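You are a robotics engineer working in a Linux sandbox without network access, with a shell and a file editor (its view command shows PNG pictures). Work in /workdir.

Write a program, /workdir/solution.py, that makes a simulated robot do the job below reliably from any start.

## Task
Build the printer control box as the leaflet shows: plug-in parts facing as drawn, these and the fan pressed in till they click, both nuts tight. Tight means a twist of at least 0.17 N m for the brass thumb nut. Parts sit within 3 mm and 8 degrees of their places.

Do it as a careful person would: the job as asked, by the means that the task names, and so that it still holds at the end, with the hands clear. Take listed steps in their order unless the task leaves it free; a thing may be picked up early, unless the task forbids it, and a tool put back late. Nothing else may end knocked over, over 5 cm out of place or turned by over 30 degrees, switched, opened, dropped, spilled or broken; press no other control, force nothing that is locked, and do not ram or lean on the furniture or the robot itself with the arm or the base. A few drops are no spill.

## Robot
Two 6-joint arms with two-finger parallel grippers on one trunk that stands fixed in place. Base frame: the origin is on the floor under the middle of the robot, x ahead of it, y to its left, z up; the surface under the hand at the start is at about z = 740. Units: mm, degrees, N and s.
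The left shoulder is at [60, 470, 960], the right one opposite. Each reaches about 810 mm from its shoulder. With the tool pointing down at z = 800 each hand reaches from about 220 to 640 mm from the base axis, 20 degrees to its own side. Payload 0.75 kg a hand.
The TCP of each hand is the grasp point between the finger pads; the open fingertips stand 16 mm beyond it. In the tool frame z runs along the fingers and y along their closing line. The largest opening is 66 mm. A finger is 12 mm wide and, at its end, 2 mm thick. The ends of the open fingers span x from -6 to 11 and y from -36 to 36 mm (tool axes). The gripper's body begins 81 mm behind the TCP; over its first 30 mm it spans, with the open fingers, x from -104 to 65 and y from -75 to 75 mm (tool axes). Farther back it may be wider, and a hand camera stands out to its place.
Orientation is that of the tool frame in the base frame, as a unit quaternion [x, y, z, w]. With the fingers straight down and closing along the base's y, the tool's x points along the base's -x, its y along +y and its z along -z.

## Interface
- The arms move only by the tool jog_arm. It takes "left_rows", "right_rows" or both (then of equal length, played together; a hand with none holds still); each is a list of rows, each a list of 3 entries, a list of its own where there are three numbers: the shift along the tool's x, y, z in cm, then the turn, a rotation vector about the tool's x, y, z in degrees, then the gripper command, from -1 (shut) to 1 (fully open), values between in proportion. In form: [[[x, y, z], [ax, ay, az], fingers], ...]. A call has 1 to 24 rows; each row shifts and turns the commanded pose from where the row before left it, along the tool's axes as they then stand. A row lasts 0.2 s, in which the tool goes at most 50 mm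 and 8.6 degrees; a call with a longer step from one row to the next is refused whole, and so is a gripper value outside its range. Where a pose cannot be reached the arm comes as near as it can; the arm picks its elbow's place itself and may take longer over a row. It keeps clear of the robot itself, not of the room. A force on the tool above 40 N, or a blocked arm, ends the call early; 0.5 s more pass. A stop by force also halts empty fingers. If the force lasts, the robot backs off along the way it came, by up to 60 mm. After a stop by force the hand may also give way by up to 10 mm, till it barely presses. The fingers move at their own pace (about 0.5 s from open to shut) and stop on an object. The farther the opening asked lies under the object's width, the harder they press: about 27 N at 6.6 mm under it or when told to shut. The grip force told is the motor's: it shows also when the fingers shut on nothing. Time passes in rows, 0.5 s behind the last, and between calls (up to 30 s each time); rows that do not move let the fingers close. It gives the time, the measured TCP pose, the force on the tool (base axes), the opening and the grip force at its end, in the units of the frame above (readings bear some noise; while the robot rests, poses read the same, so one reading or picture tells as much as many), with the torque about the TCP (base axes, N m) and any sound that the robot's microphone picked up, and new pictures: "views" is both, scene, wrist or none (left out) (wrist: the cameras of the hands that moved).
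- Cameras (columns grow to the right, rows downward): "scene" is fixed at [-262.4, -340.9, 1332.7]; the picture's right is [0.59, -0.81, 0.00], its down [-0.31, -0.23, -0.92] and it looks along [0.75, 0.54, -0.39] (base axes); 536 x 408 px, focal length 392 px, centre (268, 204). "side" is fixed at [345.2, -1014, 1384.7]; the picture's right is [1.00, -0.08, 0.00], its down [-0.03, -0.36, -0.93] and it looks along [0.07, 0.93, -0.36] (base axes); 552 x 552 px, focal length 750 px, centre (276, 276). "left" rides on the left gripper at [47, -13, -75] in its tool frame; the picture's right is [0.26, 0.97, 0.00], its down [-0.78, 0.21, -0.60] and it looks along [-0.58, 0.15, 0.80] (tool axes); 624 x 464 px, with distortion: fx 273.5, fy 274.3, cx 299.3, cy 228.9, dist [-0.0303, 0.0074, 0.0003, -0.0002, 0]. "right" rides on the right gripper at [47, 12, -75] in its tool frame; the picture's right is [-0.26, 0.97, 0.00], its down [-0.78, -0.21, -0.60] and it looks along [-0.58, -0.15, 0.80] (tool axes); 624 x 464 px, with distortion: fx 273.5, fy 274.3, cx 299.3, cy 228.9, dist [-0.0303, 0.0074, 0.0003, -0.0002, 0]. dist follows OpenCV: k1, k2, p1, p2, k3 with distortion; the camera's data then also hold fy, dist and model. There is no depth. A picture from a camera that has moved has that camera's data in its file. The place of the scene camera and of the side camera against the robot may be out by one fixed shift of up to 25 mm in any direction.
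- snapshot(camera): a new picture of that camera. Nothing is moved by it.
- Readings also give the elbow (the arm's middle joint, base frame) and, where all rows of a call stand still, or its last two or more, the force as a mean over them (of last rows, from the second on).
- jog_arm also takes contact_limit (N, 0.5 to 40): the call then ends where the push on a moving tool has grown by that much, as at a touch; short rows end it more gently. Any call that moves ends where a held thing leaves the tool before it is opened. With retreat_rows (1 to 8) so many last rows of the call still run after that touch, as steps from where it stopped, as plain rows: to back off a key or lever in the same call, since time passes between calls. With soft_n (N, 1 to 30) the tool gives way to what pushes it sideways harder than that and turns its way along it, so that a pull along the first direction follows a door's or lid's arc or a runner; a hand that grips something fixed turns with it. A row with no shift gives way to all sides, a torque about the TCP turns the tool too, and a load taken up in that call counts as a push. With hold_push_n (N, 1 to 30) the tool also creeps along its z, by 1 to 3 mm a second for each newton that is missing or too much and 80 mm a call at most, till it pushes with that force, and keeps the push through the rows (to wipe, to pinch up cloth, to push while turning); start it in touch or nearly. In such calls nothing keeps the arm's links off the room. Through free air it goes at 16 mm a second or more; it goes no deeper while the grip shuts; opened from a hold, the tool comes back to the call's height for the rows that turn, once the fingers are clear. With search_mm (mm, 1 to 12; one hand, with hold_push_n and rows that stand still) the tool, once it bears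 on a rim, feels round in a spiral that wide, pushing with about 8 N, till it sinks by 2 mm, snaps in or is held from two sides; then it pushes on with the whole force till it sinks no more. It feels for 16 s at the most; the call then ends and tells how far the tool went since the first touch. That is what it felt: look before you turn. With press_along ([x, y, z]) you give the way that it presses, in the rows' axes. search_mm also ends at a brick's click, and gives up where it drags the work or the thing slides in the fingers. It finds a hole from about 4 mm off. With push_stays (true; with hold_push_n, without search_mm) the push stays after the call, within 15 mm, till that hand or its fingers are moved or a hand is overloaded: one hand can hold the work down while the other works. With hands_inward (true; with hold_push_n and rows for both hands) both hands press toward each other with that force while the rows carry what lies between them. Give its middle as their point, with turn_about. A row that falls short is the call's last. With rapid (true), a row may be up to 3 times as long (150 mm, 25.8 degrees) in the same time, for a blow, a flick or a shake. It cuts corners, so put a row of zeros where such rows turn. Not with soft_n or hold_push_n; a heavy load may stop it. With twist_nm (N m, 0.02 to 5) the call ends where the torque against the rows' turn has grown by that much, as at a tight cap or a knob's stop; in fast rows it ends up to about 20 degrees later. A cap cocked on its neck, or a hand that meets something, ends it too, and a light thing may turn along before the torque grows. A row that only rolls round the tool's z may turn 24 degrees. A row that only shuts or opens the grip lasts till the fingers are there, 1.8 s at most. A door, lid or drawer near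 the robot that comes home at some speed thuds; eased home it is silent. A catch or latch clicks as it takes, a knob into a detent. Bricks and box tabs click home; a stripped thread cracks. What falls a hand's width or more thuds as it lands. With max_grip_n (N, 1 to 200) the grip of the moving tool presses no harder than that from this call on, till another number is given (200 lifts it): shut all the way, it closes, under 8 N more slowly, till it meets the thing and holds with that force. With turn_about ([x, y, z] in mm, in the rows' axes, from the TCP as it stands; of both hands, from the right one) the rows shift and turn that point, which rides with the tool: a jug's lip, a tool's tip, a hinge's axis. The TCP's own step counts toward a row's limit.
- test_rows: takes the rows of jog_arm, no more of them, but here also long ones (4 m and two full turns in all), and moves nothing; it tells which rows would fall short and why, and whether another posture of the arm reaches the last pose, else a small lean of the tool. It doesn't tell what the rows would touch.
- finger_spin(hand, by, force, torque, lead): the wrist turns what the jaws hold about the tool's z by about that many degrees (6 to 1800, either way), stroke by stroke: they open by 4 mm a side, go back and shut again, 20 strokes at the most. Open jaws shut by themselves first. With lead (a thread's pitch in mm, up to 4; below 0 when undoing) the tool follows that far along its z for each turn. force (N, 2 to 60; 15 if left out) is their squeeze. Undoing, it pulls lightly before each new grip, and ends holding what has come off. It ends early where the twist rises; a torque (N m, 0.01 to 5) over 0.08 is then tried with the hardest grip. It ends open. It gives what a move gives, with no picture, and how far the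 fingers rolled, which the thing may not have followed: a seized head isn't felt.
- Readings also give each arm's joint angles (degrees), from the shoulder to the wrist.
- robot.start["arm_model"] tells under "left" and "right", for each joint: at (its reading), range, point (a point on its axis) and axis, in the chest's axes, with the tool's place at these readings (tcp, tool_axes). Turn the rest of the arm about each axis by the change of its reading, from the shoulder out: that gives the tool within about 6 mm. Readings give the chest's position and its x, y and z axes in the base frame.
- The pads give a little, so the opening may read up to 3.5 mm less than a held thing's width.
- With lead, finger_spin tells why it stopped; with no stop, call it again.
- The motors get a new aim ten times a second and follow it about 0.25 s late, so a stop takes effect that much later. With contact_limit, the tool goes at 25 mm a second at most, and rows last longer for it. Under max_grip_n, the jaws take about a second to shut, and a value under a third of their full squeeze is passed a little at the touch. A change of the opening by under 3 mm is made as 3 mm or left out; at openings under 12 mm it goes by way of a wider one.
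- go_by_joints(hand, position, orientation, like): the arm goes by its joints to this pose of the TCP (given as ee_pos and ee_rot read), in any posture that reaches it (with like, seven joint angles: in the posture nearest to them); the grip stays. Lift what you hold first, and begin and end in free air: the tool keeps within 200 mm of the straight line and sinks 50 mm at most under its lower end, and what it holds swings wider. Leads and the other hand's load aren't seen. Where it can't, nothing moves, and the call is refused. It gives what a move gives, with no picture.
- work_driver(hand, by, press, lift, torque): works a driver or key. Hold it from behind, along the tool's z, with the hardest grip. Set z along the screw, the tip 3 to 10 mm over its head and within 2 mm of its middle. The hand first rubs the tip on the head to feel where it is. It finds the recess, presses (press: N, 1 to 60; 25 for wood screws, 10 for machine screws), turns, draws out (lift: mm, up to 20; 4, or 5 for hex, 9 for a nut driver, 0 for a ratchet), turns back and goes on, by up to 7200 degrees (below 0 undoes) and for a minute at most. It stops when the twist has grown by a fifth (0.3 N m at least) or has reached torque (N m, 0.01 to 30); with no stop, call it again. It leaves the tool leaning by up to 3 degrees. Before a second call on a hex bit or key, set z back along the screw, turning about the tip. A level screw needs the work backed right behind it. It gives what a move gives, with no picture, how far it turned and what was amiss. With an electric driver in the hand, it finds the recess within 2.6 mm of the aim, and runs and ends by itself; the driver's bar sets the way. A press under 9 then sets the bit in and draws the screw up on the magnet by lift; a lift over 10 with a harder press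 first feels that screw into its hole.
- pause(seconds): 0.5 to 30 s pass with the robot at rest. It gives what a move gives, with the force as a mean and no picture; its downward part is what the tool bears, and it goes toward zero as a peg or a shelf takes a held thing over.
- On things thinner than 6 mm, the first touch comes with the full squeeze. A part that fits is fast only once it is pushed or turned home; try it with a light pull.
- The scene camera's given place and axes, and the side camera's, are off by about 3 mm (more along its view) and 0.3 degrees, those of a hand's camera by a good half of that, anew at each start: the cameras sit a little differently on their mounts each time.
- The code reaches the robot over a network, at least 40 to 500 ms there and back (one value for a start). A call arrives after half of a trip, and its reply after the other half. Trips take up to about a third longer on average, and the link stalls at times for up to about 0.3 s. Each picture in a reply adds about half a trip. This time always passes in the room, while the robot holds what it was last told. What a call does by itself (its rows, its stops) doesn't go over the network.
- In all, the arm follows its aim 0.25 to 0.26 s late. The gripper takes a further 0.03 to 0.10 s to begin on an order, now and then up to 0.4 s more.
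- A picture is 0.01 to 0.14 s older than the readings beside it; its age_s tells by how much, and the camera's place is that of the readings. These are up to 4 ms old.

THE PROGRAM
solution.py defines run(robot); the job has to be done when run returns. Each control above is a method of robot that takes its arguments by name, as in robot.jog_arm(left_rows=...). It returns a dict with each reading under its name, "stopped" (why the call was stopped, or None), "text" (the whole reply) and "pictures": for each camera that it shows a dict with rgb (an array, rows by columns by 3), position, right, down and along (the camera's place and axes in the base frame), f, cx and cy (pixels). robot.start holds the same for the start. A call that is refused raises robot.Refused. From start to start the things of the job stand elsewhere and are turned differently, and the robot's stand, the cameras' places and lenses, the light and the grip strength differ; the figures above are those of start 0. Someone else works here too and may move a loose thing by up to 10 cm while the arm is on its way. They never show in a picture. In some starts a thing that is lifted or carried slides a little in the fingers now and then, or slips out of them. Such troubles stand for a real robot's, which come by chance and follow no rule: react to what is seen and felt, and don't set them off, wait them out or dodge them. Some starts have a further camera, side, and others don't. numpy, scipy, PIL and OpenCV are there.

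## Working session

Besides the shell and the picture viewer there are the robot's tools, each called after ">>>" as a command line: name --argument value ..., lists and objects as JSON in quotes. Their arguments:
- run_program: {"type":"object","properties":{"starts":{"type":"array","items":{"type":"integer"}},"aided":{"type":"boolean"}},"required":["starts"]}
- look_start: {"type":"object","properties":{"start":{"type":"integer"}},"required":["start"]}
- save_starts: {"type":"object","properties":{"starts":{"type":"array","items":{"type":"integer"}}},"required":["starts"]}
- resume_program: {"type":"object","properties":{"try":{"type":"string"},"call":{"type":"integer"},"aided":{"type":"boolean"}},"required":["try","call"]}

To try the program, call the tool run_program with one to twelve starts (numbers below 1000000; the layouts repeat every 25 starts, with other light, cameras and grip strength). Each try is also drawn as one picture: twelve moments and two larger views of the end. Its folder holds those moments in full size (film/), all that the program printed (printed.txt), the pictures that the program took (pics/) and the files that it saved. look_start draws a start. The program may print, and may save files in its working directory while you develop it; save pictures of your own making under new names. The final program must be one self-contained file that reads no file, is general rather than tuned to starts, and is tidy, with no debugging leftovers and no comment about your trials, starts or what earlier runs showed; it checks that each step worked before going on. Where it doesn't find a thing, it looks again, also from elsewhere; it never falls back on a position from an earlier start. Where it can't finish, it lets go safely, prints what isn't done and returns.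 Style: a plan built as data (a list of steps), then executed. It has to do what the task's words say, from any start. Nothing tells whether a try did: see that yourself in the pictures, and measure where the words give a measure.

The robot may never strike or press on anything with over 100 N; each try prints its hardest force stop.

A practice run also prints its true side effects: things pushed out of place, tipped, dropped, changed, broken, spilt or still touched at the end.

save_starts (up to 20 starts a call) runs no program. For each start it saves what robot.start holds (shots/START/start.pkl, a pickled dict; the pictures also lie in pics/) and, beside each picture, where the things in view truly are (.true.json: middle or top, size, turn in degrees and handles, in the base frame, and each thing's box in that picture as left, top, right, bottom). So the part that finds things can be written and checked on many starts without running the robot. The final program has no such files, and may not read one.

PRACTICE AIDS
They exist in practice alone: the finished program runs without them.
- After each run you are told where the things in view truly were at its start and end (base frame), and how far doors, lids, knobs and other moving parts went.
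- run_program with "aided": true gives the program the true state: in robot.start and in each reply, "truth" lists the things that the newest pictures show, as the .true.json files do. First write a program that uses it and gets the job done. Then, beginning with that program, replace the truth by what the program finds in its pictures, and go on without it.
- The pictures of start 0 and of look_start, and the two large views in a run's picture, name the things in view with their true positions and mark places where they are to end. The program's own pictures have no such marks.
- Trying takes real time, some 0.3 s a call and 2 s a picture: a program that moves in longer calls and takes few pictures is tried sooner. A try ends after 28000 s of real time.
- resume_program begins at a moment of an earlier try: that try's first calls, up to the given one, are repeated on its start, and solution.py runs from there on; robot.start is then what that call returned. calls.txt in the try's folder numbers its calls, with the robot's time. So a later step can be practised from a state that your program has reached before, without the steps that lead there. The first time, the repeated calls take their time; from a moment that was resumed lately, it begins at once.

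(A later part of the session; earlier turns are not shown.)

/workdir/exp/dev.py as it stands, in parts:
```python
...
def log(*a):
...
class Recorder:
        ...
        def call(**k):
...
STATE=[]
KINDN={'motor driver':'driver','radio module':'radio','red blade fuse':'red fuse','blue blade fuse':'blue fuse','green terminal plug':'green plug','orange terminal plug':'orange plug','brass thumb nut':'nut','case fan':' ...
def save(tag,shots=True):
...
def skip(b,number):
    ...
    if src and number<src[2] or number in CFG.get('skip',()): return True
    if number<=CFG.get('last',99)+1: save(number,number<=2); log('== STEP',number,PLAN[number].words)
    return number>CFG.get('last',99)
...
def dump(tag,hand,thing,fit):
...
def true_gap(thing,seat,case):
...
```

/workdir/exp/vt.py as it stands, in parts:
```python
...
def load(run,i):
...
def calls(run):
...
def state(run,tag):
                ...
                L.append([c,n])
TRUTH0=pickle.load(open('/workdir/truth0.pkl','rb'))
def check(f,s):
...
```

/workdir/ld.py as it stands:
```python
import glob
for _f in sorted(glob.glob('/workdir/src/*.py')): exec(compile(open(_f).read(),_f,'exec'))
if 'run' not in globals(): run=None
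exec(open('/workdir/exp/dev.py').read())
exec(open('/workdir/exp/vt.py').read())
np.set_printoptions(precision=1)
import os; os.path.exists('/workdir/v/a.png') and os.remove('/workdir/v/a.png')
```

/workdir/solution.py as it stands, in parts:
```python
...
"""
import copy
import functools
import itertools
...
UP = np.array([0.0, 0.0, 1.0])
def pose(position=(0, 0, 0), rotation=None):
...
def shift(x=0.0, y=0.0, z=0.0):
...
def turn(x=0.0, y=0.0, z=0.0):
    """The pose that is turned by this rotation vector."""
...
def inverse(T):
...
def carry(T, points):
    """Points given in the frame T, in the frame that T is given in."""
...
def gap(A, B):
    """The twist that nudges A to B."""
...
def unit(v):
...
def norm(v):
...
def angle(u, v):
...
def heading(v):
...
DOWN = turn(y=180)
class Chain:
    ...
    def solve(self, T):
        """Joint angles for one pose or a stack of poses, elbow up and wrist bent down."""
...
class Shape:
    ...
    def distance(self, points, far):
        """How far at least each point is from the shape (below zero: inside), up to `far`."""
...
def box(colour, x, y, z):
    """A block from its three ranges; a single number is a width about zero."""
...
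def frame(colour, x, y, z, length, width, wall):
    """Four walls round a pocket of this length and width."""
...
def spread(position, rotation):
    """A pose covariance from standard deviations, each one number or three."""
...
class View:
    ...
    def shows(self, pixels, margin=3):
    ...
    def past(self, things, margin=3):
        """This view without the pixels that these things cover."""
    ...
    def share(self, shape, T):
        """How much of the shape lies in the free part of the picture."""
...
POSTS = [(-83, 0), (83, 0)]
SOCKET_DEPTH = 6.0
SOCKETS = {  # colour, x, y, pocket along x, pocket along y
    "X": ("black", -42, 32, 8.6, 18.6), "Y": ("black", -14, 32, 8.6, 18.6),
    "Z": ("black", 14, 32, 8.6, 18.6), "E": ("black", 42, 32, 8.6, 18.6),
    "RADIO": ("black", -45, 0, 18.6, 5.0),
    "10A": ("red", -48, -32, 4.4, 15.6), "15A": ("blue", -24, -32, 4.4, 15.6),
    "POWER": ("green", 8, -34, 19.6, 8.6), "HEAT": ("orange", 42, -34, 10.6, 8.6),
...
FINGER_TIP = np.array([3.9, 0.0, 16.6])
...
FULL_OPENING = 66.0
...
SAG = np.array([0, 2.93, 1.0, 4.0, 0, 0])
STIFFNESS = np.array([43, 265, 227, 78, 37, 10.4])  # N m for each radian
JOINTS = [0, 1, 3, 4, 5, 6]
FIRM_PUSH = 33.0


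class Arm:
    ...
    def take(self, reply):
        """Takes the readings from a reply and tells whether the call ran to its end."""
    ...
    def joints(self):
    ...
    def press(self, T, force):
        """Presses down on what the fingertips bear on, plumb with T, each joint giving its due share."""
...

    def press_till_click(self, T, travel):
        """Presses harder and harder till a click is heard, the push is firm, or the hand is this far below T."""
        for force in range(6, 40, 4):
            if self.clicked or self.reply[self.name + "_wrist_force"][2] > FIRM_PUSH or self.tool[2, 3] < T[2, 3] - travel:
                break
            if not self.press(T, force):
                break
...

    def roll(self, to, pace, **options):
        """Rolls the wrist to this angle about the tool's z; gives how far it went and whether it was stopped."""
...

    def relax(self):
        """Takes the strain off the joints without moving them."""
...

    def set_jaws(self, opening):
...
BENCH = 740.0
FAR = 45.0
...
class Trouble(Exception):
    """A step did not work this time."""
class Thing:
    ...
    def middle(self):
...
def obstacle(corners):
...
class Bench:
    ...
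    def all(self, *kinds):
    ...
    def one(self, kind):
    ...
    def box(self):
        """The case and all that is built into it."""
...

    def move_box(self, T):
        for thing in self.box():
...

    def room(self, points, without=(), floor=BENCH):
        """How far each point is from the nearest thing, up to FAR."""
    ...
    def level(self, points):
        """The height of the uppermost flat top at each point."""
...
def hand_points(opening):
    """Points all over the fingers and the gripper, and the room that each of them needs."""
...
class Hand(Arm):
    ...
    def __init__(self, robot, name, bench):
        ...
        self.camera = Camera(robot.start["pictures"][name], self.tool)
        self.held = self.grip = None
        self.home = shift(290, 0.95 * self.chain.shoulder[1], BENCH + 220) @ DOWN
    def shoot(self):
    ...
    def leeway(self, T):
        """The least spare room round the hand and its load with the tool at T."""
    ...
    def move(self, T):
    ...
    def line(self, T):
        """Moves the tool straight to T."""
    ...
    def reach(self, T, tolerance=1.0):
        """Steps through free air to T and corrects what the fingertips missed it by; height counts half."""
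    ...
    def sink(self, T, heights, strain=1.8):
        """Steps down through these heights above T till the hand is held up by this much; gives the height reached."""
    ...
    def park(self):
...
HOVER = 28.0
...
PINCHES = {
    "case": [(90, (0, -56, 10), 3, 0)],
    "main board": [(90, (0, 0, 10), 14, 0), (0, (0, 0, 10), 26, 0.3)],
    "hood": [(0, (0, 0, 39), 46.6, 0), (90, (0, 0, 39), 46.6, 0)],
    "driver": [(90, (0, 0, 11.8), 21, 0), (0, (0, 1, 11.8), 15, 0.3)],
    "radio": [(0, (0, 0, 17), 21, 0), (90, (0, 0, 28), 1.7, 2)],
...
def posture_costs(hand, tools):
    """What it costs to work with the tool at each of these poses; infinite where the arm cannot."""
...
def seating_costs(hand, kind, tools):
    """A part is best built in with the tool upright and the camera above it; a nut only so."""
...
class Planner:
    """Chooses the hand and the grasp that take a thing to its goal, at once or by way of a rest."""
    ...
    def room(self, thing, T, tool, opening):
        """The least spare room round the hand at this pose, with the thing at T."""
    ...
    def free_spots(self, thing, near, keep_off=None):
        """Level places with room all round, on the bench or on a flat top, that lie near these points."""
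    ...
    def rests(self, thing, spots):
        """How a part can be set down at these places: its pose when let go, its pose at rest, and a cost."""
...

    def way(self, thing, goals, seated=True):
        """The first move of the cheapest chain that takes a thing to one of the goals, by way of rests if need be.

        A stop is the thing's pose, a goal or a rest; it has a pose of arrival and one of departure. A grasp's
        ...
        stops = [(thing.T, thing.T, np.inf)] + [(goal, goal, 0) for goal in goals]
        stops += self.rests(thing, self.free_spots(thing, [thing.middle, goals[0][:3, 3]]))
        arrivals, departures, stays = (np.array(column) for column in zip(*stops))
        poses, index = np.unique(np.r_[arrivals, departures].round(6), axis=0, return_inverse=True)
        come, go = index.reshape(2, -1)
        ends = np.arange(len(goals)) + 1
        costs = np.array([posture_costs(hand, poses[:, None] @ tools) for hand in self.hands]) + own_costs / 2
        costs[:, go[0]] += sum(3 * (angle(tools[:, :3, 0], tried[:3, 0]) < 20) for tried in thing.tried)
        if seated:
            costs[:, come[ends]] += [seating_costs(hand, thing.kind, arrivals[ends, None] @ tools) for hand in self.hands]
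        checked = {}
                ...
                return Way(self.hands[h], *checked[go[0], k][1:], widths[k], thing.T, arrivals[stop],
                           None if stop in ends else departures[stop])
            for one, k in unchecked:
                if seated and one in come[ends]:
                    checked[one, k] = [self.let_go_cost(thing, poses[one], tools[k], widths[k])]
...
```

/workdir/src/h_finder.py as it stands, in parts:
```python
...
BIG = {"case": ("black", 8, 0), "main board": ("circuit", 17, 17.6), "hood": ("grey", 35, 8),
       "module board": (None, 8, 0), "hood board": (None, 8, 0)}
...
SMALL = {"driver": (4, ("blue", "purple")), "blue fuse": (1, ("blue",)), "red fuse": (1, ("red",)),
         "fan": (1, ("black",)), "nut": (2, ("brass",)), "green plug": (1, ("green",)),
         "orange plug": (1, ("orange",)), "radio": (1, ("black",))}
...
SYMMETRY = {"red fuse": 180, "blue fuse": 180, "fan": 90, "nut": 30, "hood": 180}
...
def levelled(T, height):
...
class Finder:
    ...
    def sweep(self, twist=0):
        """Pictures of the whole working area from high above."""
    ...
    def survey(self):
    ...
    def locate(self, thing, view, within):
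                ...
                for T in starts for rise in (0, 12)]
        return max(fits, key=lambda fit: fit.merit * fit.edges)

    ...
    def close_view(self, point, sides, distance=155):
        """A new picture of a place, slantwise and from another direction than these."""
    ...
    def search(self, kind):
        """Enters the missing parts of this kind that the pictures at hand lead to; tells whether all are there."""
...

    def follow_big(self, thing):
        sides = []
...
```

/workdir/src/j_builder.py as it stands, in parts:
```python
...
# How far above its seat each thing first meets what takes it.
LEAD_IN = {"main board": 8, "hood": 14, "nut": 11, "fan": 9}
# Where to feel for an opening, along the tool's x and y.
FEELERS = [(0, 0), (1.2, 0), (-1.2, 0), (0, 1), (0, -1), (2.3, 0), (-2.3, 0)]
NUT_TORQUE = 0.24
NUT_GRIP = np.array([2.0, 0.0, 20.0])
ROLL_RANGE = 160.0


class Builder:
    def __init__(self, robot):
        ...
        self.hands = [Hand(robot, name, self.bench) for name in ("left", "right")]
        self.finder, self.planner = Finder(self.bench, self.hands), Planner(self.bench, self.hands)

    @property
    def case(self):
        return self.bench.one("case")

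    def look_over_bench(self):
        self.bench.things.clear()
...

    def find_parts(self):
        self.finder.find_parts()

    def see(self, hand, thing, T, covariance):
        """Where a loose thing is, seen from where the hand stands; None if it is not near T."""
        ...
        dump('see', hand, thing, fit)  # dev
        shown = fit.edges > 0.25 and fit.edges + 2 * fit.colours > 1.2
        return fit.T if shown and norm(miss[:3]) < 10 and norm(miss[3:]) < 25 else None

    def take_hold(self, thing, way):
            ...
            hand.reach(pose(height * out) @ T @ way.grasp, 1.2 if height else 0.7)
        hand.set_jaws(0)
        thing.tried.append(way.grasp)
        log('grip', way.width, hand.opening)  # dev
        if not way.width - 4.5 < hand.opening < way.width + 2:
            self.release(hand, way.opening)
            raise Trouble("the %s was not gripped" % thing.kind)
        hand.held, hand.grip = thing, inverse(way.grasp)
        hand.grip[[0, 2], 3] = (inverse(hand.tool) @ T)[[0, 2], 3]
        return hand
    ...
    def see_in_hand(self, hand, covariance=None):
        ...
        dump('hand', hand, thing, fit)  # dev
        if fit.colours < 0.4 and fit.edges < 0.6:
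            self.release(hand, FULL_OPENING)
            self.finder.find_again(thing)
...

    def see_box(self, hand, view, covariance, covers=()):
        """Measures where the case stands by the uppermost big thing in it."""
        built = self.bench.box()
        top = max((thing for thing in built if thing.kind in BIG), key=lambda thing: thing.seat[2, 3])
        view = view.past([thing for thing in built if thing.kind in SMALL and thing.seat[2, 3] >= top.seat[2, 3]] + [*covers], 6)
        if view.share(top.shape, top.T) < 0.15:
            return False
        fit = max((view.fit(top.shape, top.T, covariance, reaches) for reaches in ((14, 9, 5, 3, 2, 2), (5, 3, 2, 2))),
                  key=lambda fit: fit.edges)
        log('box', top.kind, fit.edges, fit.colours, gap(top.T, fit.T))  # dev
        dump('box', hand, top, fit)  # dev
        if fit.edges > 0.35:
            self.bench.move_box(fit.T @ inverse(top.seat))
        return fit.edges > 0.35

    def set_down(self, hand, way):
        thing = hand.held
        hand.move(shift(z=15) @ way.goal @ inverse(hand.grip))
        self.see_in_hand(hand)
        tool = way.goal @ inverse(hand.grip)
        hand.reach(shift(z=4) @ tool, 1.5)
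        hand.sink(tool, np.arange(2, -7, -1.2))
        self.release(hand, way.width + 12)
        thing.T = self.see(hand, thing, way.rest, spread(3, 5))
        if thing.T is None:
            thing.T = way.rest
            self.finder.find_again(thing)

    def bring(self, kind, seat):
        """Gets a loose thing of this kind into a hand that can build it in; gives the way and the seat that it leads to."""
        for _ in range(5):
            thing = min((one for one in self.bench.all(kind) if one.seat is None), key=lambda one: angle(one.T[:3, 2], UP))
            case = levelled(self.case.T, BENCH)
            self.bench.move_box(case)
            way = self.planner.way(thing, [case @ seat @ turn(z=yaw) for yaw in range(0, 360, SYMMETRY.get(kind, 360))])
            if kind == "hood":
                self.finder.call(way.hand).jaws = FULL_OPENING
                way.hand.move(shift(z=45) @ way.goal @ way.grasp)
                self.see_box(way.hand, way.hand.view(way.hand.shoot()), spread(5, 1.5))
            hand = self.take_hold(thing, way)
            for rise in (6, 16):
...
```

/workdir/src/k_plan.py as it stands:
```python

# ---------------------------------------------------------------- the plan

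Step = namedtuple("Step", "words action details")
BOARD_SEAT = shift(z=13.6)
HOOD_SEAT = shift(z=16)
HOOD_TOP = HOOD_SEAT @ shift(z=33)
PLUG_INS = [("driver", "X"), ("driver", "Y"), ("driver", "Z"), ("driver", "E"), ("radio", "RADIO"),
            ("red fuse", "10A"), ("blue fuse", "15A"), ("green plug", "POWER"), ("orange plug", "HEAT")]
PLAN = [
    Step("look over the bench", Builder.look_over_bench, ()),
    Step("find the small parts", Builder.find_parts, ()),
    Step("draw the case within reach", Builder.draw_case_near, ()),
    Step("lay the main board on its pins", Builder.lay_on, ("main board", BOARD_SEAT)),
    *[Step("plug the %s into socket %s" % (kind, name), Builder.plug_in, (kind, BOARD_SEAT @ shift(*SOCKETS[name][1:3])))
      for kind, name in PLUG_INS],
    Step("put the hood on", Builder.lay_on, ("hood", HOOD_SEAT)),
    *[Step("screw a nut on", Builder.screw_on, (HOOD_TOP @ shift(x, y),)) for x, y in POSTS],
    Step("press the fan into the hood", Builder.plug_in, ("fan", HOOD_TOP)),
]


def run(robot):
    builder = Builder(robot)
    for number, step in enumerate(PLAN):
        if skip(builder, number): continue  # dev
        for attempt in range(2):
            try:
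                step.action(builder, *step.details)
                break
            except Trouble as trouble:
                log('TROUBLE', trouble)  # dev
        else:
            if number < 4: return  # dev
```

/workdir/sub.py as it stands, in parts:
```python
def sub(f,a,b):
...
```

```bash
cd /workdir
python3 - <<'E'
exec(open('/workdir/sub.py').read())
sub('e','[43, 265, 227, 78, 37, 10.4]','[150, 220, 340, 80, 135, 11]')
sub('e','''    def press_till_click(self, T, travel):
        """Presses harder and harder till a click is heard, the push is firm, or the hand is this far below T."""
        for force in range(6, 40, 4):
            if self.clicked or self.reply[self.name + "_wrist_force"][2] > FIRM_PUSH or self.tool[2, 3] < T[2, 3] - travel:
                break
''','''    def press_till_click(self, T, most):
        """Presses harder and harder till a click is heard, the push reads `most`, or the hand slides far below T."""
        for force in range(6, 50, 4):
            if self.clicked or self.reply[self.name + "_wrist_force"][2] > most or self.tool[2, 3] < T[2, 3] - 4:
                break
''')
sub('e','\nFIRM_PUSH = 33.0','')
sub('e','''    def relax(self):''','''    def twist(self, torque):
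        """Turns the fingertips slowly about their middle by up to 60 degrees; tells whether this torque ended it."""
        rows = {self.name + "_rows": [[[0, 0, 0], [0, 0, 2.5], -1]] * 24}
        self.take(self.robot.jog_arm(**rows, turn_about=[FINGER_TIP[0], 0, 0], twist_nm=torque))
        return "torque" in (self.reply["stopped"] or "")

    def relax(self):''')
sub('g','self.held = self.grip = None','self.held = self.grip = self.way = None')
sub('f','''    def move_box(self, T):''','''    def loose(self, *kinds):
        return [thing for thing in self.all(*kinds) if thing.seat is None]

    def built_in(self, kind, seat):
        """The thing of this kind that is on or over this seat, if there is one."""
        return next((thing for thing in self.box() if thing.kind == kind and norm(gap(thing.seat, seat)[:2]) < 1), None)

    def move_box(self, T):''')
# finder
sub('h','''        return max(fits, key=lambda fit: fit.merit * fit.edges)''','''        return max(fits, key=lambda fit: fit.merit * fit.edges * (1 + 0.04 * fit.T[:3, 0] @ thing.T[:3, 0]))''')
s=open('src/h_finder.py').read()
i=s.index('    def find_parts('); j=s.index('    def follow_big(')
s=s[:i]+'''    def find_parts(self, *needed):
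        """Enters the small parts that are missing, with new sweeps while any of these kinds is."""
        for twist in (None, 12, -15):
            if twist or not self.shots:
                self.shots = self.sweep(twist or 0)
            if not [kind for kind in SMALL if not self.search(kind) and kind in needed]:
                break

    def find_again(self, thing):
        """Looks for a thing that is not where it was entered: first round that place, then everywhere."""
        point = np.r_[thing.middle[:2], self.bench.level(thing.middle) + 15]
        self.shots = []
        if thing.kind in BIG:
            return self.follow_big(thing)
        self.bench.things.remove(thing)
        self.close_view(point, [self.close_view(point, [], 230).camera[:3, 3] - point], 230)
        self.find_parts(thing.kind)

'''+s[j:]
open('src/h_finder.py','w').write(s)
# planner
sub('i','''    def way(self, thing, goals, seated=True):
        """The first move of the cheapest chain that takes a thing to one of the goals, by way of rests if need be.
''','''    def way(self, thing, goals, keep_off=None):
        """The first move of the cheapest chain that takes a thing to one of the goals, or with none, to any rest.
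''')
sub('i','''        stops += self.rests(thing, self.free_spots(thing, [thing.middle, goals[0][:3, 3]]))
''','''        stops += self.rests(thing, self.free_spots(thing, [stop[0][:3, 3] for stop in stops[:2]], keep_off))
''')
sub('i','''        ends = np.arange(len(goals)) + 1
''','''        ends = np.arange(len(goals) or len(stops) - 1) + 1
''')
sub('i','        if seated:\n','        if goals:\n')
sub('i','if seated and one in','if goals and one in')
sub('i','None if stop in ends else','None if goals and stop in ends else')
sub('i','''    def way(self''','''    def reach_down(self, tools, opening):
        """The hand, and the one of these tool poses, that is easiest to work in and has room above it."""
        points, needs = hand_points(opening)
        costs = np.array([posture_costs(hand, tools) + seating_costs(hand, None, tools)
                          + norm(tools[:, :3, 3] - hand.chain.shoulder) / 300 for hand in self.hands])
        for h, k in zip(*np.unravel_index(np.argsort(costs, axis=None), costs.shape)):
            if costs[h, k] < np.inf and (self.bench.room(carry(shift(z=2) @ tools[k], points)) > needs).all():
                return self.hands[h], tools[k]
        raise Trouble("no hand reaches into the box there")

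    def way(self''')
s=open('src/j_builder.py').read()
i=s.index('    def see_box(')
s=s[:i]+'''    def see_box(self, hand, view, covariance, covers=()):
        """Measures where the case stands by the uppermost big thing in it, if enough of that shows."""
        top = self.box_top
        view = view.past([part for part in self.bench.box() if part.kind in SMALL and part.seat[2, 3] >= top.seat[2, 3]]
                         + [*covers], 6)
        if view.share(top.shape, top.T) > 0.15:
            fit = max((view.fit(top.shape, top.T, covariance, reaches) for reaches in ((14, 9, 5, 3, 2, 2), (5, 3, 2, 2))),
                      key=lambda fit: fit.edges)
            log('box', top.kind, fit.edges, fit.colours, gap(top.T, fit.T))  # dev
            dump('box', hand, top, fit)  # dev
            if fit.edges < 0.35 or fit.colours < 0.5:
                raise Trouble("the case was not where it had been")
            self.bench.move_box(fit.T @ inverse(top.seat))

    def pick_up(self, thing, way):
        hand = self.take_hold(thing, way)
        for rise in (6, 16):
            hand.step(shift(z=rise) @ hand.tool)
        self.see_in_hand(hand, IN_HAND)
        return hand

    def set_down(self, hand, goal, rest):
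        """Lets the held thing go at `goal`, and looks whether it has come to rest as expected."""
        thing = hand.held
        hand.move(shift(z=15) @ goal @ inverse(hand.grip))
        self.see_in_hand(hand)
        tool = goal @ inverse(hand.grip)
        hand.reach(shift(z=4) @ tool, 1.5)
        hand.sink(tool, np.arange(2, -7, -1.2))
        self.release(hand, hand.way.width + 12)
        thing.T = self.see(hand, thing, rest, spread(3, 5))
        if thing.T is None:
            thing.T = rest
            self.finder.find_again(thing)

    def move_aside(self, thing, keep_off):
        way = self.planner.way(thing, [], keep_off)
        self.set_down(self.pick_up(thing, way), way.goal, way.rest)

    def choose(self, kind, goals):
        """A loose thing of this kind and its way to the goals; what lies too close to it is moved aside."""
        if not self.bench.loose(kind):
            self.finder.find_parts(kind)
        things = sorted(self.bench.loose(kind), key=lambda thing: angle(thing.T[:3, 2], UP) + 100 * len(thing.tried))
        for thing in things:
            with contextlib.suppress(Trouble):
                return thing, self.planner.way(thing, goals)
        for thing, neighbour in itertools.product(things, self.bench.loose(*SMALL)):
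            if 0 < norm(thing.middle - neighbour.middle) < 55:
                with contextlib.suppress(Trouble):
                    self.move_aside(neighbour, obstacle(thing.middle + box("black", 70, 70, 70)[1]))
                    return thing, self.planner.way(thing, goals)
        if things:
            self.finder.find_again(things[0])
        raise Trouble("no hand could get a grip on the %s" % kind if things else "no %s was found" % kind)

    def bring(self, kind, seat):
        """Gets a loose thing of this kind into a hand that can build it in; gives the hand and the seat it is held for."""
        for _ in range(6):
            case = levelled(self.case.T, BENCH)
            self.bench.move_box(case)
            thing, way = self.choose(kind, [case @ seat @ turn(z=yaw) for yaw in range(0, 360, SYMMETRY.get(kind, 360))])
            if kind == "hood":
                # The hood will hide the case, which is therefore measured beforehand in the same posture.
                self.hover(way.hand, shift(z=17) @ way.goal @ way.grasp)
            hand = self.pick_up(thing, way)
            if way.rest is None:
                return hand, inverse(case) @ way.goal
            self.set_down(hand, way.goal, way.rest)
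            thing.tried.clear()
        raise Trouble("the %s could not be turned the right way up" % kind)

    def hover(self, hand, tool):
        """Measures the box from above a tool pose in it, and gives that pose as it then stands."""
        in_case = inverse(self.case.T) @ tool
        self.finder.call(hand).jaws = FULL_OPENING
        hand.move(shift(z=HOVER) @ tool)
        self.see_box(hand, hand.view(hand.shoot()), spread(5, 1.5))
        return self.case.T @ in_case

    def enter(self, hand, seat, depth):
        """Lines the held thing up over its seat and lowers it till it is this deep in what takes it."""
        def aim():
            return self.case.T @ seat @ inverse(hand.grip)

        thing = hand.held
        rim = LEAD_IN.get(thing.kind, SOCKET_DEPTH)
        hand.move(shift(z=rim + 22) @ aim())
        self.see_box(hand, self.see_in_hand(hand), spread(5, 1.5), [thing])
        for feeler in np.array(FEELERS) * (1 if thing.kind in SMALL else 2.5):
            hand.reach(shift(z=rim + 5) @ aim(), 1.5)
            self.see_box(hand, self.see_in_hand(hand), BOX_DRIFT, [thing])
            tool = shift(*(unit(hand.tool[:2, :2].T).T @ feeler)) @ aim()
            hand.reach(shift(z=rim + 2) @ tool, 0.6)
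            height = hand.sink(tool, np.arange(rim, rim - depth - 4.5, -1.5), 2.5 if thing.kind == "radio" else 4)
            hand.shoot(); log('entered', thing.kind, feeler, rim - height, 'left', gap(self.case.T @ seat, hand.tool @ hand.grip)[:3], 'true', true_gap(thing, seat, self.case))  # dev
            if height < rim - depth:
                return tool
            hand.step(shift(z=5) @ hand.tool)
        raise Trouble("the %s did not go in" % thing.kind)

    def confirm(self, hand, thing, seat):
        """Enters a thing as built in if a picture shows it on its seat; gives how far above that it seems to stand."""
        hand.set_jaws(FULL_OPENING)
        view = hand.view(hand.shoot())
        self.see_box(hand, view, spread(3, 1), [thing])
        T = self.case.T @ seat
        fit = view.fit(thing.shape, T, spread((0.7, 0.7, 4), 3), (12, 8, 5, 3, 2, 2))
        miss = gap(T, fit.T)
        log('confirm', thing.kind, fit.edges, fit.colours, miss, 'true', true_gap(thing, seat, self.case))  # dev
        dump('seat', hand, thing, fit)  # dev
        if not (shown(fit) and norm(miss[:2]) < 4 and miss[2] < 6 and norm(miss[3:5]) < (10 if thing.kind in SMALL else 2.5)):
            thing.seat = None
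            self.finder.find_again(thing)
            raise Trouble("the %s was not on its seat" % thing.kind)
        thing.T, thing.seat = T, seat
        return miss[2]

    def slide_box(self, handle, offset):
        """Slides the case over the bench, holding it by this part."""
        self.bench.move_box(levelled(self.case.T, BENCH))
        way = self.planner.way(handle, [pose(offset) @ handle.T])
        hand = self.take_hold(handle, way)
        hand.line(pose(offset) @ hand.tool)
        self.release(hand, way.opening + 8)
        self.bench.move_box(handle.T @ inverse(handle.seat))
        self.find_box()

    def find_box(self):
        top = self.box_top
        self.finder.find_again(top)
        self.bench.move_box(levelled(top.T @ inverse(top.seat), BENCH))

    # ------------------------------------------------------------ the steps

    def look_over_bench(self):
        self.bench.things.clear()
        self.finder.survey()
        self.case.seat, self.case_home = pose(), self.case.T[:3, 3]
        self.finder.find_parts(*SMALL)

    def draw_case_near(self):
        offset = np.r_[self.bench.front + WORKING_PLACE - self.case.T[0, 3], 0, 0]
        corners = carry(self.case.T, self.case.shape.corners)
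        lane = obstacle(np.r_[corners, corners + offset])
        for thing in self.bench.loose(*SMALL):
            if lane.shape.distance(carry(thing.T, thing.shape.corners), FAR).min() < 6:
                self.move_aside(thing, lane)
        self.slide_box(self.case, offset)
        if abs(self.case.T[0, 3] - self.bench.front - WORKING_PLACE) > 20:
            raise Trouble("the case did not come along")

    def lay_on(self, kind, seat):
        hand, seat = self.bring(kind, seat)
        thing = hand.held
        hand.sink(self.enter(hand, seat, LEAD_IN[kind] - 3), (-1, -2.5))
        self.release(hand, hand.way.width + 8)
        self.confirm(hand, thing, seat)

    def plug_in(self, kind, seat):
        part = self.bench.built_in(kind, seat)
        if not part:
            hand, seat = self.bring(kind, seat)
            part, hand.clicked = hand.held, False
            hand.press_till_click(self.enter(hand, seat, 1.8), 28)
            self.release(hand, hand.way.width + 6)
            self.confirm(hand, part, seat)
            if hand.clicked:
                return
        self.press_home(part)

    def press_home(self, part):
        """Presses on top of a part that stands in its socket, with the fingertips: the fan on its frame."""
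        opening = 34 if part.kind == "fan" else 0
        top = part.T @ shift(0, 2 * (part.kind == "driver"), 2 * part.shape.half[2]) @ turn(z=PINCHES[part.kind][0][0] - 90)
        hand, tool = self.planner.reach_down(np.array([
            top @ turn(z=towards) @ turn(y=lean) @ turn(z=side - towards) @ DOWN @ pose(-FINGER_TIP)
            for towards in range(0, 360, 30) for lean in range(0, 40, 5) for side in (0, 180)]), opening)
        tool = self.hover(hand, tool)
        hand.set_jaws(opening)
        hand.clicked = False
        hand.reach(shift(z=8) @ tool, 0.7)
        hand.sink(tool, np.arange(6, -4, -1.5))
        hand.press_till_click(tool, 36)
        self.release(hand, opening)
        if self.confirm(hand, part, part.seat) > 2.5 and not hand.clicked:
            part.seat = None
            raise Trouble("the %s did not click" % part.kind)

    def grip_nut(self, hand, nut, along):
        """Winds the open hand all the way back and shuts it on a nut, with the nut this far along the tool's x."""
        hand.relax()
        hand.set_jaws(38)
        hand.roll(-ROLL_RANGE, 22)
        for _ in range(3):
            T = self.see(hand, nut, nut.T, spread((3, 3, 1.5), (1, 1, 15)))
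            if T is None:
                raise Trouble("the nut was not seen on its stud")
            nut.T = T
            tool = pose(T[:3, 3]) @ turn(z=heading(-hand.tool[:3, 0])) @ ON_NUT @ shift(-along)
            if norm(gap(hand.tool, tool)[:3] * (1, 1, 0.6)) < 1.2:
                break
            hand.reach(tool, 0.7)
        hand.set_jaws(0)
        hand.press(hand.tool, 4)

    def screw_tight(self, seat):
        """Runs a nut down in long strokes, then twists it till it has twice withstood more than what is tight."""
        nut = self.bench.built_in("nut", seat)
        hand, tool = self.planner.reach_down(np.array([nut.T @ turn(z=yaw) @ ON_NUT for yaw in range(0, 360, 30)]), 38)
        hand.reach(shift(z=3) @ self.hover(hand, tool))
        for _ in range(9):
            self.grip_nut(hand, nut, 2.0)
            stroke, resisted = hand.roll(ROLL_RANGE, 6, twist_nm=0.12)
            nut.seat = seat @ shift(z=max(nut.seat[2, 3] - seat[2, 3] - THREAD_PITCH * stroke / 360, 0))
            log('stroke', stroke, hand.opening, hand.reply[hand.name + '_wrist_force'], 'true', true_gap(nut, seat, self.case))  # dev
            if resisted:
                break
        withstood = 0
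        for torque in NUT_TORQUES:
            if withstood < 2:
                self.grip_nut(hand, nut, FINGER_TIP[0])
                withstood += hand.twist(torque)
                log('twisted', torque, withstood, hand.joints[5])  # dev
        self.release(hand, 38)
        if self.confirm(hand, nut, nut.seat) + nut.seat[2, 3] - seat[2, 3] > 3 or withstood < 2:
            raise Trouble("the nut did not come tight on the hood")

    def put_box_back(self):
        self.slide_box(self.box_top, (self.case_home - self.case.T[:3, 3]) * (1, 1, 0))
        if norm(self.case_home - self.case.T[:3, 3]) > 30:
            raise Trouble("the box did not come along")

    def clear_hands(self):
        for hand in self.hands:
            if hand.held and hand.held.seat is None:
                self.see_in_hand(hand)
                self.set_down(hand, hand.way.start, hand.way.start)
            elif hand.held or hand.leeway(hand.tool) < 5:
                self.release(hand, min(hand.opening + 12, FULL_OPENING))
        for hand in self.hands:
            hand.park()

    def recover(self):
        """Gets ready for a new attempt: nothing in the hands, and the case's place known."""
        self.clear_hands()
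        if self.bench.box():
            self.find_box()
'''
i=s.index('    def look_over_bench('); j=s.index('    def see(')
s=s[:i]+'''    @property
    def box_top(self):
        return max((thing for thing in self.bench.box() if thing.kind in BIG), key=lambda thing: thing.seat[2, 3])

'''+s[j:]
open('src/j_builder.py','w').write(s)
sub('j','''NUT_TORQUE = 0.24
NUT_GRIP = np.array([2.0, 0.0, 20.0])
ROLL_RANGE = 160.0
''','''# The twists tried on a nut, in N m: the later ones are for a grip that slips before the first is reached.
NUT_TORQUES = (0.3, 0.3, 0.26, 0.26, 0.22, 0.22, 0.2, 0.2)
THREAD_PITCH = 1.0
ON_NUT = shift(z=21.5) @ DOWN
ROLL_RANGE = 160.0
# How far behind the bench's front edge the middle of the case stands while it is filled.
WORKING_PLACE = 68.0


def shown(fit):
    """Whether a picture bears a fit out; glare may wash the colours out and leave the edges."""
    return fit.edges > 0.25 and fit.edges + 2 * fit.colours > 1.2
''')
sub('j','''        shown = fit.edges > 0.25 and fit.edges + 2 * fit.colours > 1.2
        return fit.T if shown and norm(miss[:3]) < 10 and norm(miss[3:]) < 25 else None''','''        return fit.T if shown(fit) and norm(miss[:3]) < 10 and norm(miss[3:] * (1, 1, thing.kind != "nut")) < 14 else None''')
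sub('j','"nut": 11,','"nut": 5,')
sub('j','FEELERS = [(0, 0), (1.2, 0), (-1.2, 0), (0, 1), (0, -1), (2.3, 0), (-2.3, 0)]','FEELERS = [(0, 0), (1, 0), (-1, 0), (0, 0.9), (0, -0.9), (0, 0), (2.1, 0), (-2.1, 0)]')
sub('j','''        self.finder, self.planner =''','''        self.case_home = None
        self.finder, self.planner =''')
sub('j','''        hand.held, hand.grip = thing, inverse(way.grasp)
''','''        hand.held, hand.way, hand.grip = thing, way, inverse(way.grasp)
''')
sub('j','''        hand.set_jaws(0)
        thing.tried.append(way.grasp)
''','''        hand.set_jaws(0)
        thing.T, self.finder.shots = T, []
        thing.tried.append(way.grasp)
''')
sub('j','''        if fit.colours < 0.4 and fit.edges < 0.6:
''','''        if hand.opening < hand.way.width - 5.5 or (fit.colours < 0.4 and fit.edges < 0.6):
''')
sub('a','import copy\n','import contextlib\nimport copy\n')
open('src/k_plan.py','w').write('''

# ---------------------------------------------------------------- the plan

Step = namedtuple("Step", "words action details")
ATTEMPTS = 5
BOARD_SEAT = shift(z=13.6)
HOOD_SEAT = shift(z=16)
HOOD_TOP = HOOD_SEAT @ shift(z=33)
THREAD_START = shift(z=6)
PLUG_INS = [("driver", "X"), ("driver", "Y"), ("driver", "Z"), ("driver", "E"), ("radio", "RADIO"),
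            ("red fuse", "10A"), ("blue fuse", "15A"), ("green plug", "POWER"), ("orange plug", "HEAT")]
NUTS = [(side, HOOD_TOP @ shift(*post)) for side, post in zip(("left", "right"), POSTS)]
PLAN = [
    Step("look over the bench", Builder.look_over_bench, ()),
    Step("draw the case within reach", Builder.draw_case_near, ()),
    Step("lay the main board on its pins", Builder.lay_on, ("main board", BOARD_SEAT)),
    *[Step("plug the %s into socket %s" % (kind, name), Builder.plug_in, (kind, BOARD_SEAT @ shift(*SOCKETS[name][1:3])))
      for kind, name in PLUG_INS],
    Step("put the hood on", Builder.lay_on, ("hood", HOOD_SEAT)),
    *[step for side, seat in NUTS for step in (
        Step("set a nut on the %s stud" % side, Builder.lay_on, ("nut", seat @ THREAD_START)),
        Step("screw the %s nut tight" % side, Builder.screw_tight, (seat,)))],
    Step("press the fan into the hood", Builder.plug_in, ("fan", HOOD_TOP)),
    Step("slide the box back to its place", Builder.put_box_back, ()),
    Step("take the hands clear", Builder.clear_hands, ()),
]


def carry_out(builder, step):
    """Tries a step till its checks pass; gives None, or what went wrong last."""
    trouble = None
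    for _ in range(ATTEMPTS):
        try:
            if trouble:
                builder.recover()
            return step.action(builder, *step.details)
        except (Trouble, builder.robot.Refused) as error:
            log('TROUBLE', error)  # dev
            trouble = str(error)
    return trouble


def run(robot):
    builder = Builder(robot)
    for number, step in enumerate(PLAN):
        if skip(builder, number): continue  # dev
        trouble = carry_out(builder, step)
        if trouble:
            carry_out(builder, PLAN[-1])
            print("Stopped, as %s. Not done: %s." % (trouble, "; ".join(left.words for left in PLAN[number:-1])))
            if 2 < number < 12: continue  # dev
            return
    print("The control box is built.")
''')
sub('exp/dev.py','save(number,number<=2)','save(number,number<=1)')
import pickle,numpy as np
T=pickle.load(open('truth0.pkl','rb'))
for s,L in T.items():
    c=[t for t in L if t['name']=='control case'][0]['centre']
    print(s,c[:2],sorted(int(t['centre'][1]-c[1]) for t in L if 'centre' in t and abs(t['centre'][1]-c[1])<135 and t['centre'][0]<c[0]-20))
E
echo "{'cap':3200}" > cfg.txt; ./mk.sh; python3 -m pyflakes solution.py 2>/dev/null | head
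cat > exp/m15.py <<'E'
exec(open('/workdir/ld.py').read())
LOG=sys.stdout
f=state('017_start5','end'); b=f.bench; P=Planner(b,f.hands)
c=b.one('case'); corners=carry(c.T,c.shape.corners); t=time.time(); lane=obstacle(np.r_[corners,corners+(160,0,0)]); print(time.time()-t)
print(P.way(b.loose('driver')[0],[],lane).rest[:3,3])
for nut in b.all('nut'):
    h,tool=P.reach_down(np.array([nut.T @ turn(z=yaw) @ ON_NUT for yaw in range(0, 360, 30)]), 38); print(h.name,h.chain.solve(tool))
E
python3 exp/m15.py
```

```text
0 [458.0, 160.0] []
1 [508.0, 60.0] []
2 [558.0, 60.0] [-133, 124]
3 [558.0, 60.0] [-134, 121]
4 [458.0, 110.0] [-120]
5 [558.0, 60.0] [-131, 117]
6 [558.0, 110.0] [-119]
7 [508.0, 60.0] [-130]
8 [508.0, 60.0] [122]
9 [508.0, 110.0] [-121]
10 [458.0, 60.0] [-122]
11 [558.0, 60.0] [-132]
0.010723352432250977
#0 way driver 94 2.02 [('left', 21, 0, 0, [565, 421, 756], 95)] 2
[565.1 421.2 756.8]
right [ 52.4  52.3  54.8   0.2  72.9 145.6]
left [ 43.2  36.7  84.8  -0.   58.8 -50.2]
```

>>> run_program --starts '[0,1,3,6]' --aided true

```text
start 0: the program ran to its end; ended at 415 s after 208 calls; force stops 0; side effects: none; picture: runs/020_start0/film.png
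truly, at the start (base frame, mm): main board middle [474.0, 407.0, 767.0], turned -100.0 degrees; case hood middle [473.0, -165.0, 769.0], turned -109.0 degrees; motor driver middle [432.0, 511.0, 756.0], turned -63.0 degrees; motor driver middle [377.0, 510.0, 756.0], turned -111.0 degrees; motor driver middle [323.0, 507.0, 750.0], turned -168.0 degrees; motor driver middle [431.0, 299.0, 756.0], turned -3.0 degrees; red blade fuse middle [394.0, 324.0, 751.0], turned -92.0 degrees; blue blade fuse middle [324.0, 449.0, 743.0], turned -165.0 degrees; green terminal plug middle [481.0, 25.0, 754.0], turned 69.0 degrees; orange terminal plug middle [450.0, 2.0, 754.0], turned -110.0 degrees; radio module middle [357.0, 324.0, 762.0], turned -100.0 degrees; case fan middle [362.0, -82.0, 758.0], turned -95.0 degrees; brass thumb nut middle [357.0, -137.0, 755.0], turned -95.0 degrees; brass thumb nut middle [352.0, -183.0, 755.0], turned -95.0 degrees; hood board middle [428.0, -85.0, 747.0], turned -95.0 degrees; control case middle [458.0, 160.0, 769.0], turned -90.0 degrees
truly, at the end (base frame, mm): main board middle [474.0, 407.0, 767.0], turned -100.0 degrees; case hood middle [473.0, -165.0, 769.0], turned -109.0 degrees; motor driver middle [432.0, 511.0, 756.0], turned -63.0 degrees; motor driver middle [377.0, 510.0, 756.0], turned -111.0 degrees; motor driver middle [323.0, 507.0, 750.0], turned -168.0 degrees; motor driver middle [431.0, 299.0, 756.0], turned -3.0 degrees; red blade fuse middle [394.0, 324.0, 751.0], turned -92.0 degrees; blue blade fuse middle [324.0, 449.0, 743.0], turned -165.0 degrees; green terminal plug middle [481.0, 25.0, 754.0], turned 69.0 degrees; orange terminal plug middle [450.0, 2.0, 754.0], turned -110.0 degrees; radio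 module middle [357.0, 324.0, 762.0], turned -100.0 degrees; case fan middle [362.0, -82.0, 758.0], turned -95.0 degrees; brass thumb nut middle [357.0, -137.0, 755.0], turned -95.0 degrees; brass thumb nut middle [352.0, -183.0, 755.0], turned -95.0 degrees; module board middle [435.0, 414.0, 748.0], turned -100.0 degrees; control case middle [458.0, 160.0, 769.0], turned -90.0 degrees
Stopped, as no hand can get a grip on the case. Not done: draw the case within reach; lay the main board on its pins; plug the driver into socket X; plug the driver into socket Y; plug the driver into socket Z; plug the driver into socket E; plug the radio into socket RADIO; plug the red fuse into socket 10A; plug the blue fuse into socket 15A; plug the green plug into socket POWER; plug the orange plug into socket HEAT; put the hood on; set a nut on the left stud; screw the left nut tight; set a nut on the right stud; screw the right nut tight; press the fan into the hood; slide the box back to its place.

start 1: the program ran to its end; ended at 2106 s after 1722 calls; force stops 0; side effects: none; picture: runs/020_start1/film.png
truly, at the start (base frame, mm): main board middle [548.0, 258.0, 766.0], turned -95.0 degrees; case hood middle [528.0, -155.0, 769.0], turned -85.0 degrees; motor driver middle [507.0, 378.0, 756.0], turned -113.0 degrees; motor driver middle [369.0, 386.0, 751.0], turned -178.0 degrees; motor driver middle [385.0, 327.0, 756.0], turned -135.0 degrees; motor driver middle [364.0, 218.0, 750.0], turned -163.0 degrees; red blade fuse middle [462.0, 246.0, 751.0], turned -147.0 degrees; green terminal plug middle [423.0, -99.0, 758.0], turned -89.0 degrees; orange terminal plug middle [480.0, -283.0, 754.0], turned 79.0 degrees; radio module middle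 [417.0, 213.0, 762.0], turned -90.0 degrees; case fan middle [425.0, -197.0, 758.0], turned -89.0 degrees; brass thumb nut middle [425.0, -252.0, 755.0], turned -89.0 degrees; brass thumb nut middle [527.0, -280.0, 755.0], turned 3.0 degrees; module board middle [478.0, 315.0, 748.0], turned -90.0 degrees; control case middle [508.0, 60.0, 769.0], turned -90.0 degrees; hood board middle [491.0, -193.0, 747.0], turned -89.0 degrees
truly, at the end (base frame, mm): main board middle [501.0, 54.0, 763.0], turned -88.0 degrees; case hood middle [500.0, 54.0, 778.0], turned -87.0 degrees; case fan middle [500.0, 54.0, 799.0], turned -87.0 degrees; brass thumb nut middle [497.0, 137.0, 796.0], turned 124.0 degrees; brass thumb nut middle [504.0, -29.0, 796.0], turned 102.0 degrees; module board middle [480.0, 313.0, 748.0], turned -90.0 degrees; hood board middle [490.0, -193.0, 747.0], turned -89.0 degrees
The control box is built.

start 3: the program ran to its end; ended at 4055 s after 2517 calls; force stops 2, the hardest at 46 N; side effects: none; picture: runs/020_start3/film.png
truly, at the start (base frame, mm): main board middle [574.0, 355.0, 767.0], turned 91.0 degrees; case hood middle [564.0, -195.0, 769.0], turned -90.0 degrees; motor driver middle [413.0, 379.0, 750.0], turned 158.0 degrees; motor driver middle [496.0, 360.0, 756.0], turned 167.0 degrees; motor driver middle [497.0, 181.0, 751.0], turned 161.0 degrees; motor driver middle [581.0, 252.0, 756.0], turned -21.0 degrees; red blade fuse middle [516.0, 257.0, 751.0], turned -48.0 degrees; blue blade fuse middle [484.0, 396.0, 751.0], turned 172.0 degrees; green terminal plug middle [430.0, -74.0, 754.0], turned 15.0 degrees; orange terminal plug middle [484.0, -144.0, 754.0], turned 150.0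 degrees; radio module middle [467.0, 213.0, 762.0], turned -90.0 degrees; case fan middle [418.0, -291.0, 755.0], turned 94.0 degrees; brass thumb nut middle [596.0, -61.0, 749.0], turned -87.0 degrees; brass thumb nut middle [429.0, -141.0, 755.0], turned -142.0 degrees; hood board middle [528.0, -195.0, 747.0], turned -90.0 degrees; module board middle [528.0, 315.0, 748.0], turned -90.0 degrees
truly, at the end (base frame, mm): main board middle [550.0, 54.0, 763.0], turned -91.0 degrees; case hood middle [550.0, 54.0, 778.0], turned -91.0 degrees; motor driver middle [582.0, 68.0, 765.0], turned -92.0 degrees; motor driver middle [581.0, 12.0, 766.0], turned -91.0 degrees; motor driver middle [582.0, 96.0, 765.0], turned -93.0 degrees; motor driver middle [582.0, 40.0, 765.0], turned -91.0 degrees; red blade fuse middle [517.0, 134.0, 749.0], turned -86.0 degrees; blue blade fuse middle [527.0, 405.0, 751.0], turned -58.0 degrees; green terminal plug middle [516.0, 47.0, 765.0], turned -91.0 degrees; orange terminal plug middle [515.0, 13.0, 766.0], turned -91.0 degrees; radio module middle [542.0, 99.0, 761.0], turned -91.0 degrees; case fan middle [550.0, 54.0, 799.0], turned -1.0 degrees; brass thumb nut middle [549.0, -29.0, 796.0], turned 155.0 degrees; brass thumb nut middle [551.0, 137.0, 796.0], turned 94.0 degrees; module board middle [529.0, 314.0, 748.0], turned -90.0 degrees; hood board middle [524.0, -208.0, 747.0], turned -88.0 degrees
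Stopped, as the radio was not gripped. Not done: plug the radio into socket RADIO; plug the red fuse into socket 10A; plug the blue fuse into socket 15A; plug the green plug into socket POWER; plug the orange plug into socket HEAT; put the hood on; set a nut on the left stud; screw the left nut tight; set a nut on the right stud; screw the right nut tight; press the fan into the hood; slide the box back to its place.
Stopped, as the left arm was stopped on its way. Not done: plug the blue fuse into socket 15A; plug the green plug into socket POWER; plug the orange plug into socket HEAT; put the hood on; set a nut on the left stud; screw the left nut tight; set a nut on the right stud; screw the right nut tight; press the fan into the hood; slide the box back to its place.
The control box is built.

start 6: the program ran to its end; ended at 2114 s after 1388 calls; force stops 0; side effects: cb main on the floor; cb driver0 on the floor; cb driver1 on the floor; cb driver2 on the floor; cb driver3 on the floor; cb radio on the floor; picture: runs/020_start6/film.png
truly, at the start (base frame, mm): main board middle [589.0, 350.0, 767.0], turned -97.0 degrees; case hood middle [564.0, -145.0, 769.0], turned -90.0 degrees; motor driver middle [550.0, 241.0, 751.0], turned -96.0 degrees; motor driver middle [448.0, 342.0, 756.0], turned -177.0 degrees; motor driver middle [451.0, 253.0, 756.0], turned -124.0 degrees; motor driver middle [496.0, 459.0, 756.0], turned -11.0 degrees; red blade fuse middle [509.0, 316.0, 751.0], turned 12.0 degrees; blue blade fuse middle [504.0, 369.0, 751.0], turned 2.0 degrees; green terminal plug middle [438.0, -9.0, 746.0], turned 0.0 degrees; orange terminal plug middle [433.0, -53.0, 754.0], turned -144.0 degrees; radio module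 middle [481.0, 271.0, 762.0], turned -87.0 degrees; case fan middle [462.0, -148.0, 758.0], turned -90.0 degrees; brass thumb nut middle [415.0, -211.0, 752.0], turned -86.0 degrees; brass thumb nut middle [462.0, -249.0, 755.0], turned -90.0 degrees; module board middle [537.0, 375.0, 748.0], turned -87.0 degrees; control case middle [558.0, 110.0, 769.0], turned -90.0 degrees
truly, at the end (base frame, mm): main board middle [253.0, -37.0, 38.0], turned 84.0 degrees; case hood middle [564.0, -145.0, 769.0], turned -90.0 degrees; motor driver middle [279.0, 3.0, 14.0], turned 84.0 degrees; motor driver middle [277.0, -25.0, 14.0], turned 85.0 degrees; motor driver middle [274.0, -53.0, 14.0], turned 84.0 degrees; motor driver middle [271.0, -81.0, 14.0], turned 85.0 degrees; red blade fuse middle [225.0, -82.0, 59.0], turned 84.0 degrees; blue blade fuse middle [227.0, -58.0, 59.0], turned 84.0 degrees; green terminal plug middle [228.0, -26.0, 59.0], turned 83.0 degrees; orange terminal plug middle [368.0, -18.0, 750.0], turned -62.0 degrees; case fan middle [469.0, -179.0, 758.0], turned -90.0 degrees; brass thumb nut middle [415.0, -211.0, 752.0], turned -86.0 degrees; brass thumb nut middle [462.0, -250.0, 755.0], turned -90.0 degrees; module board middle [537.0, 376.0, 748.0], turned -87.0 degrees; control case middle [397.0, 111.0, 769.0], turned -90.0 degrees; hood board middle [528.0, -146.0, 747.0], turned -90.0 degrees
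Stopped, as the main board was not found again. Not done: plug the green plug into socket POWER; plug the orange plug into socket HEAT; put the hood on; set a nut on the left stud; screw the left nut tight; set a nut on the right stud; screw the right nut tight; press the fan into the hood; slide the box back to its place.
Stopped, as the main board was not found again. Not done: plug the orange plug into socket HEAT; put the hood on; set a nut on the left stud; screw the left nut tight; set a nut on the right stud; screw the right nut tight; press the fan into the hood; slide the box back to its place.
Stopped, as the main board was not found again. Not done: put the hood on; set a nut on the left stud; screw the left nut tight; set a nut on the right stud; screw the right nut tight; press the fan into the hood; slide the box back to its place.
```

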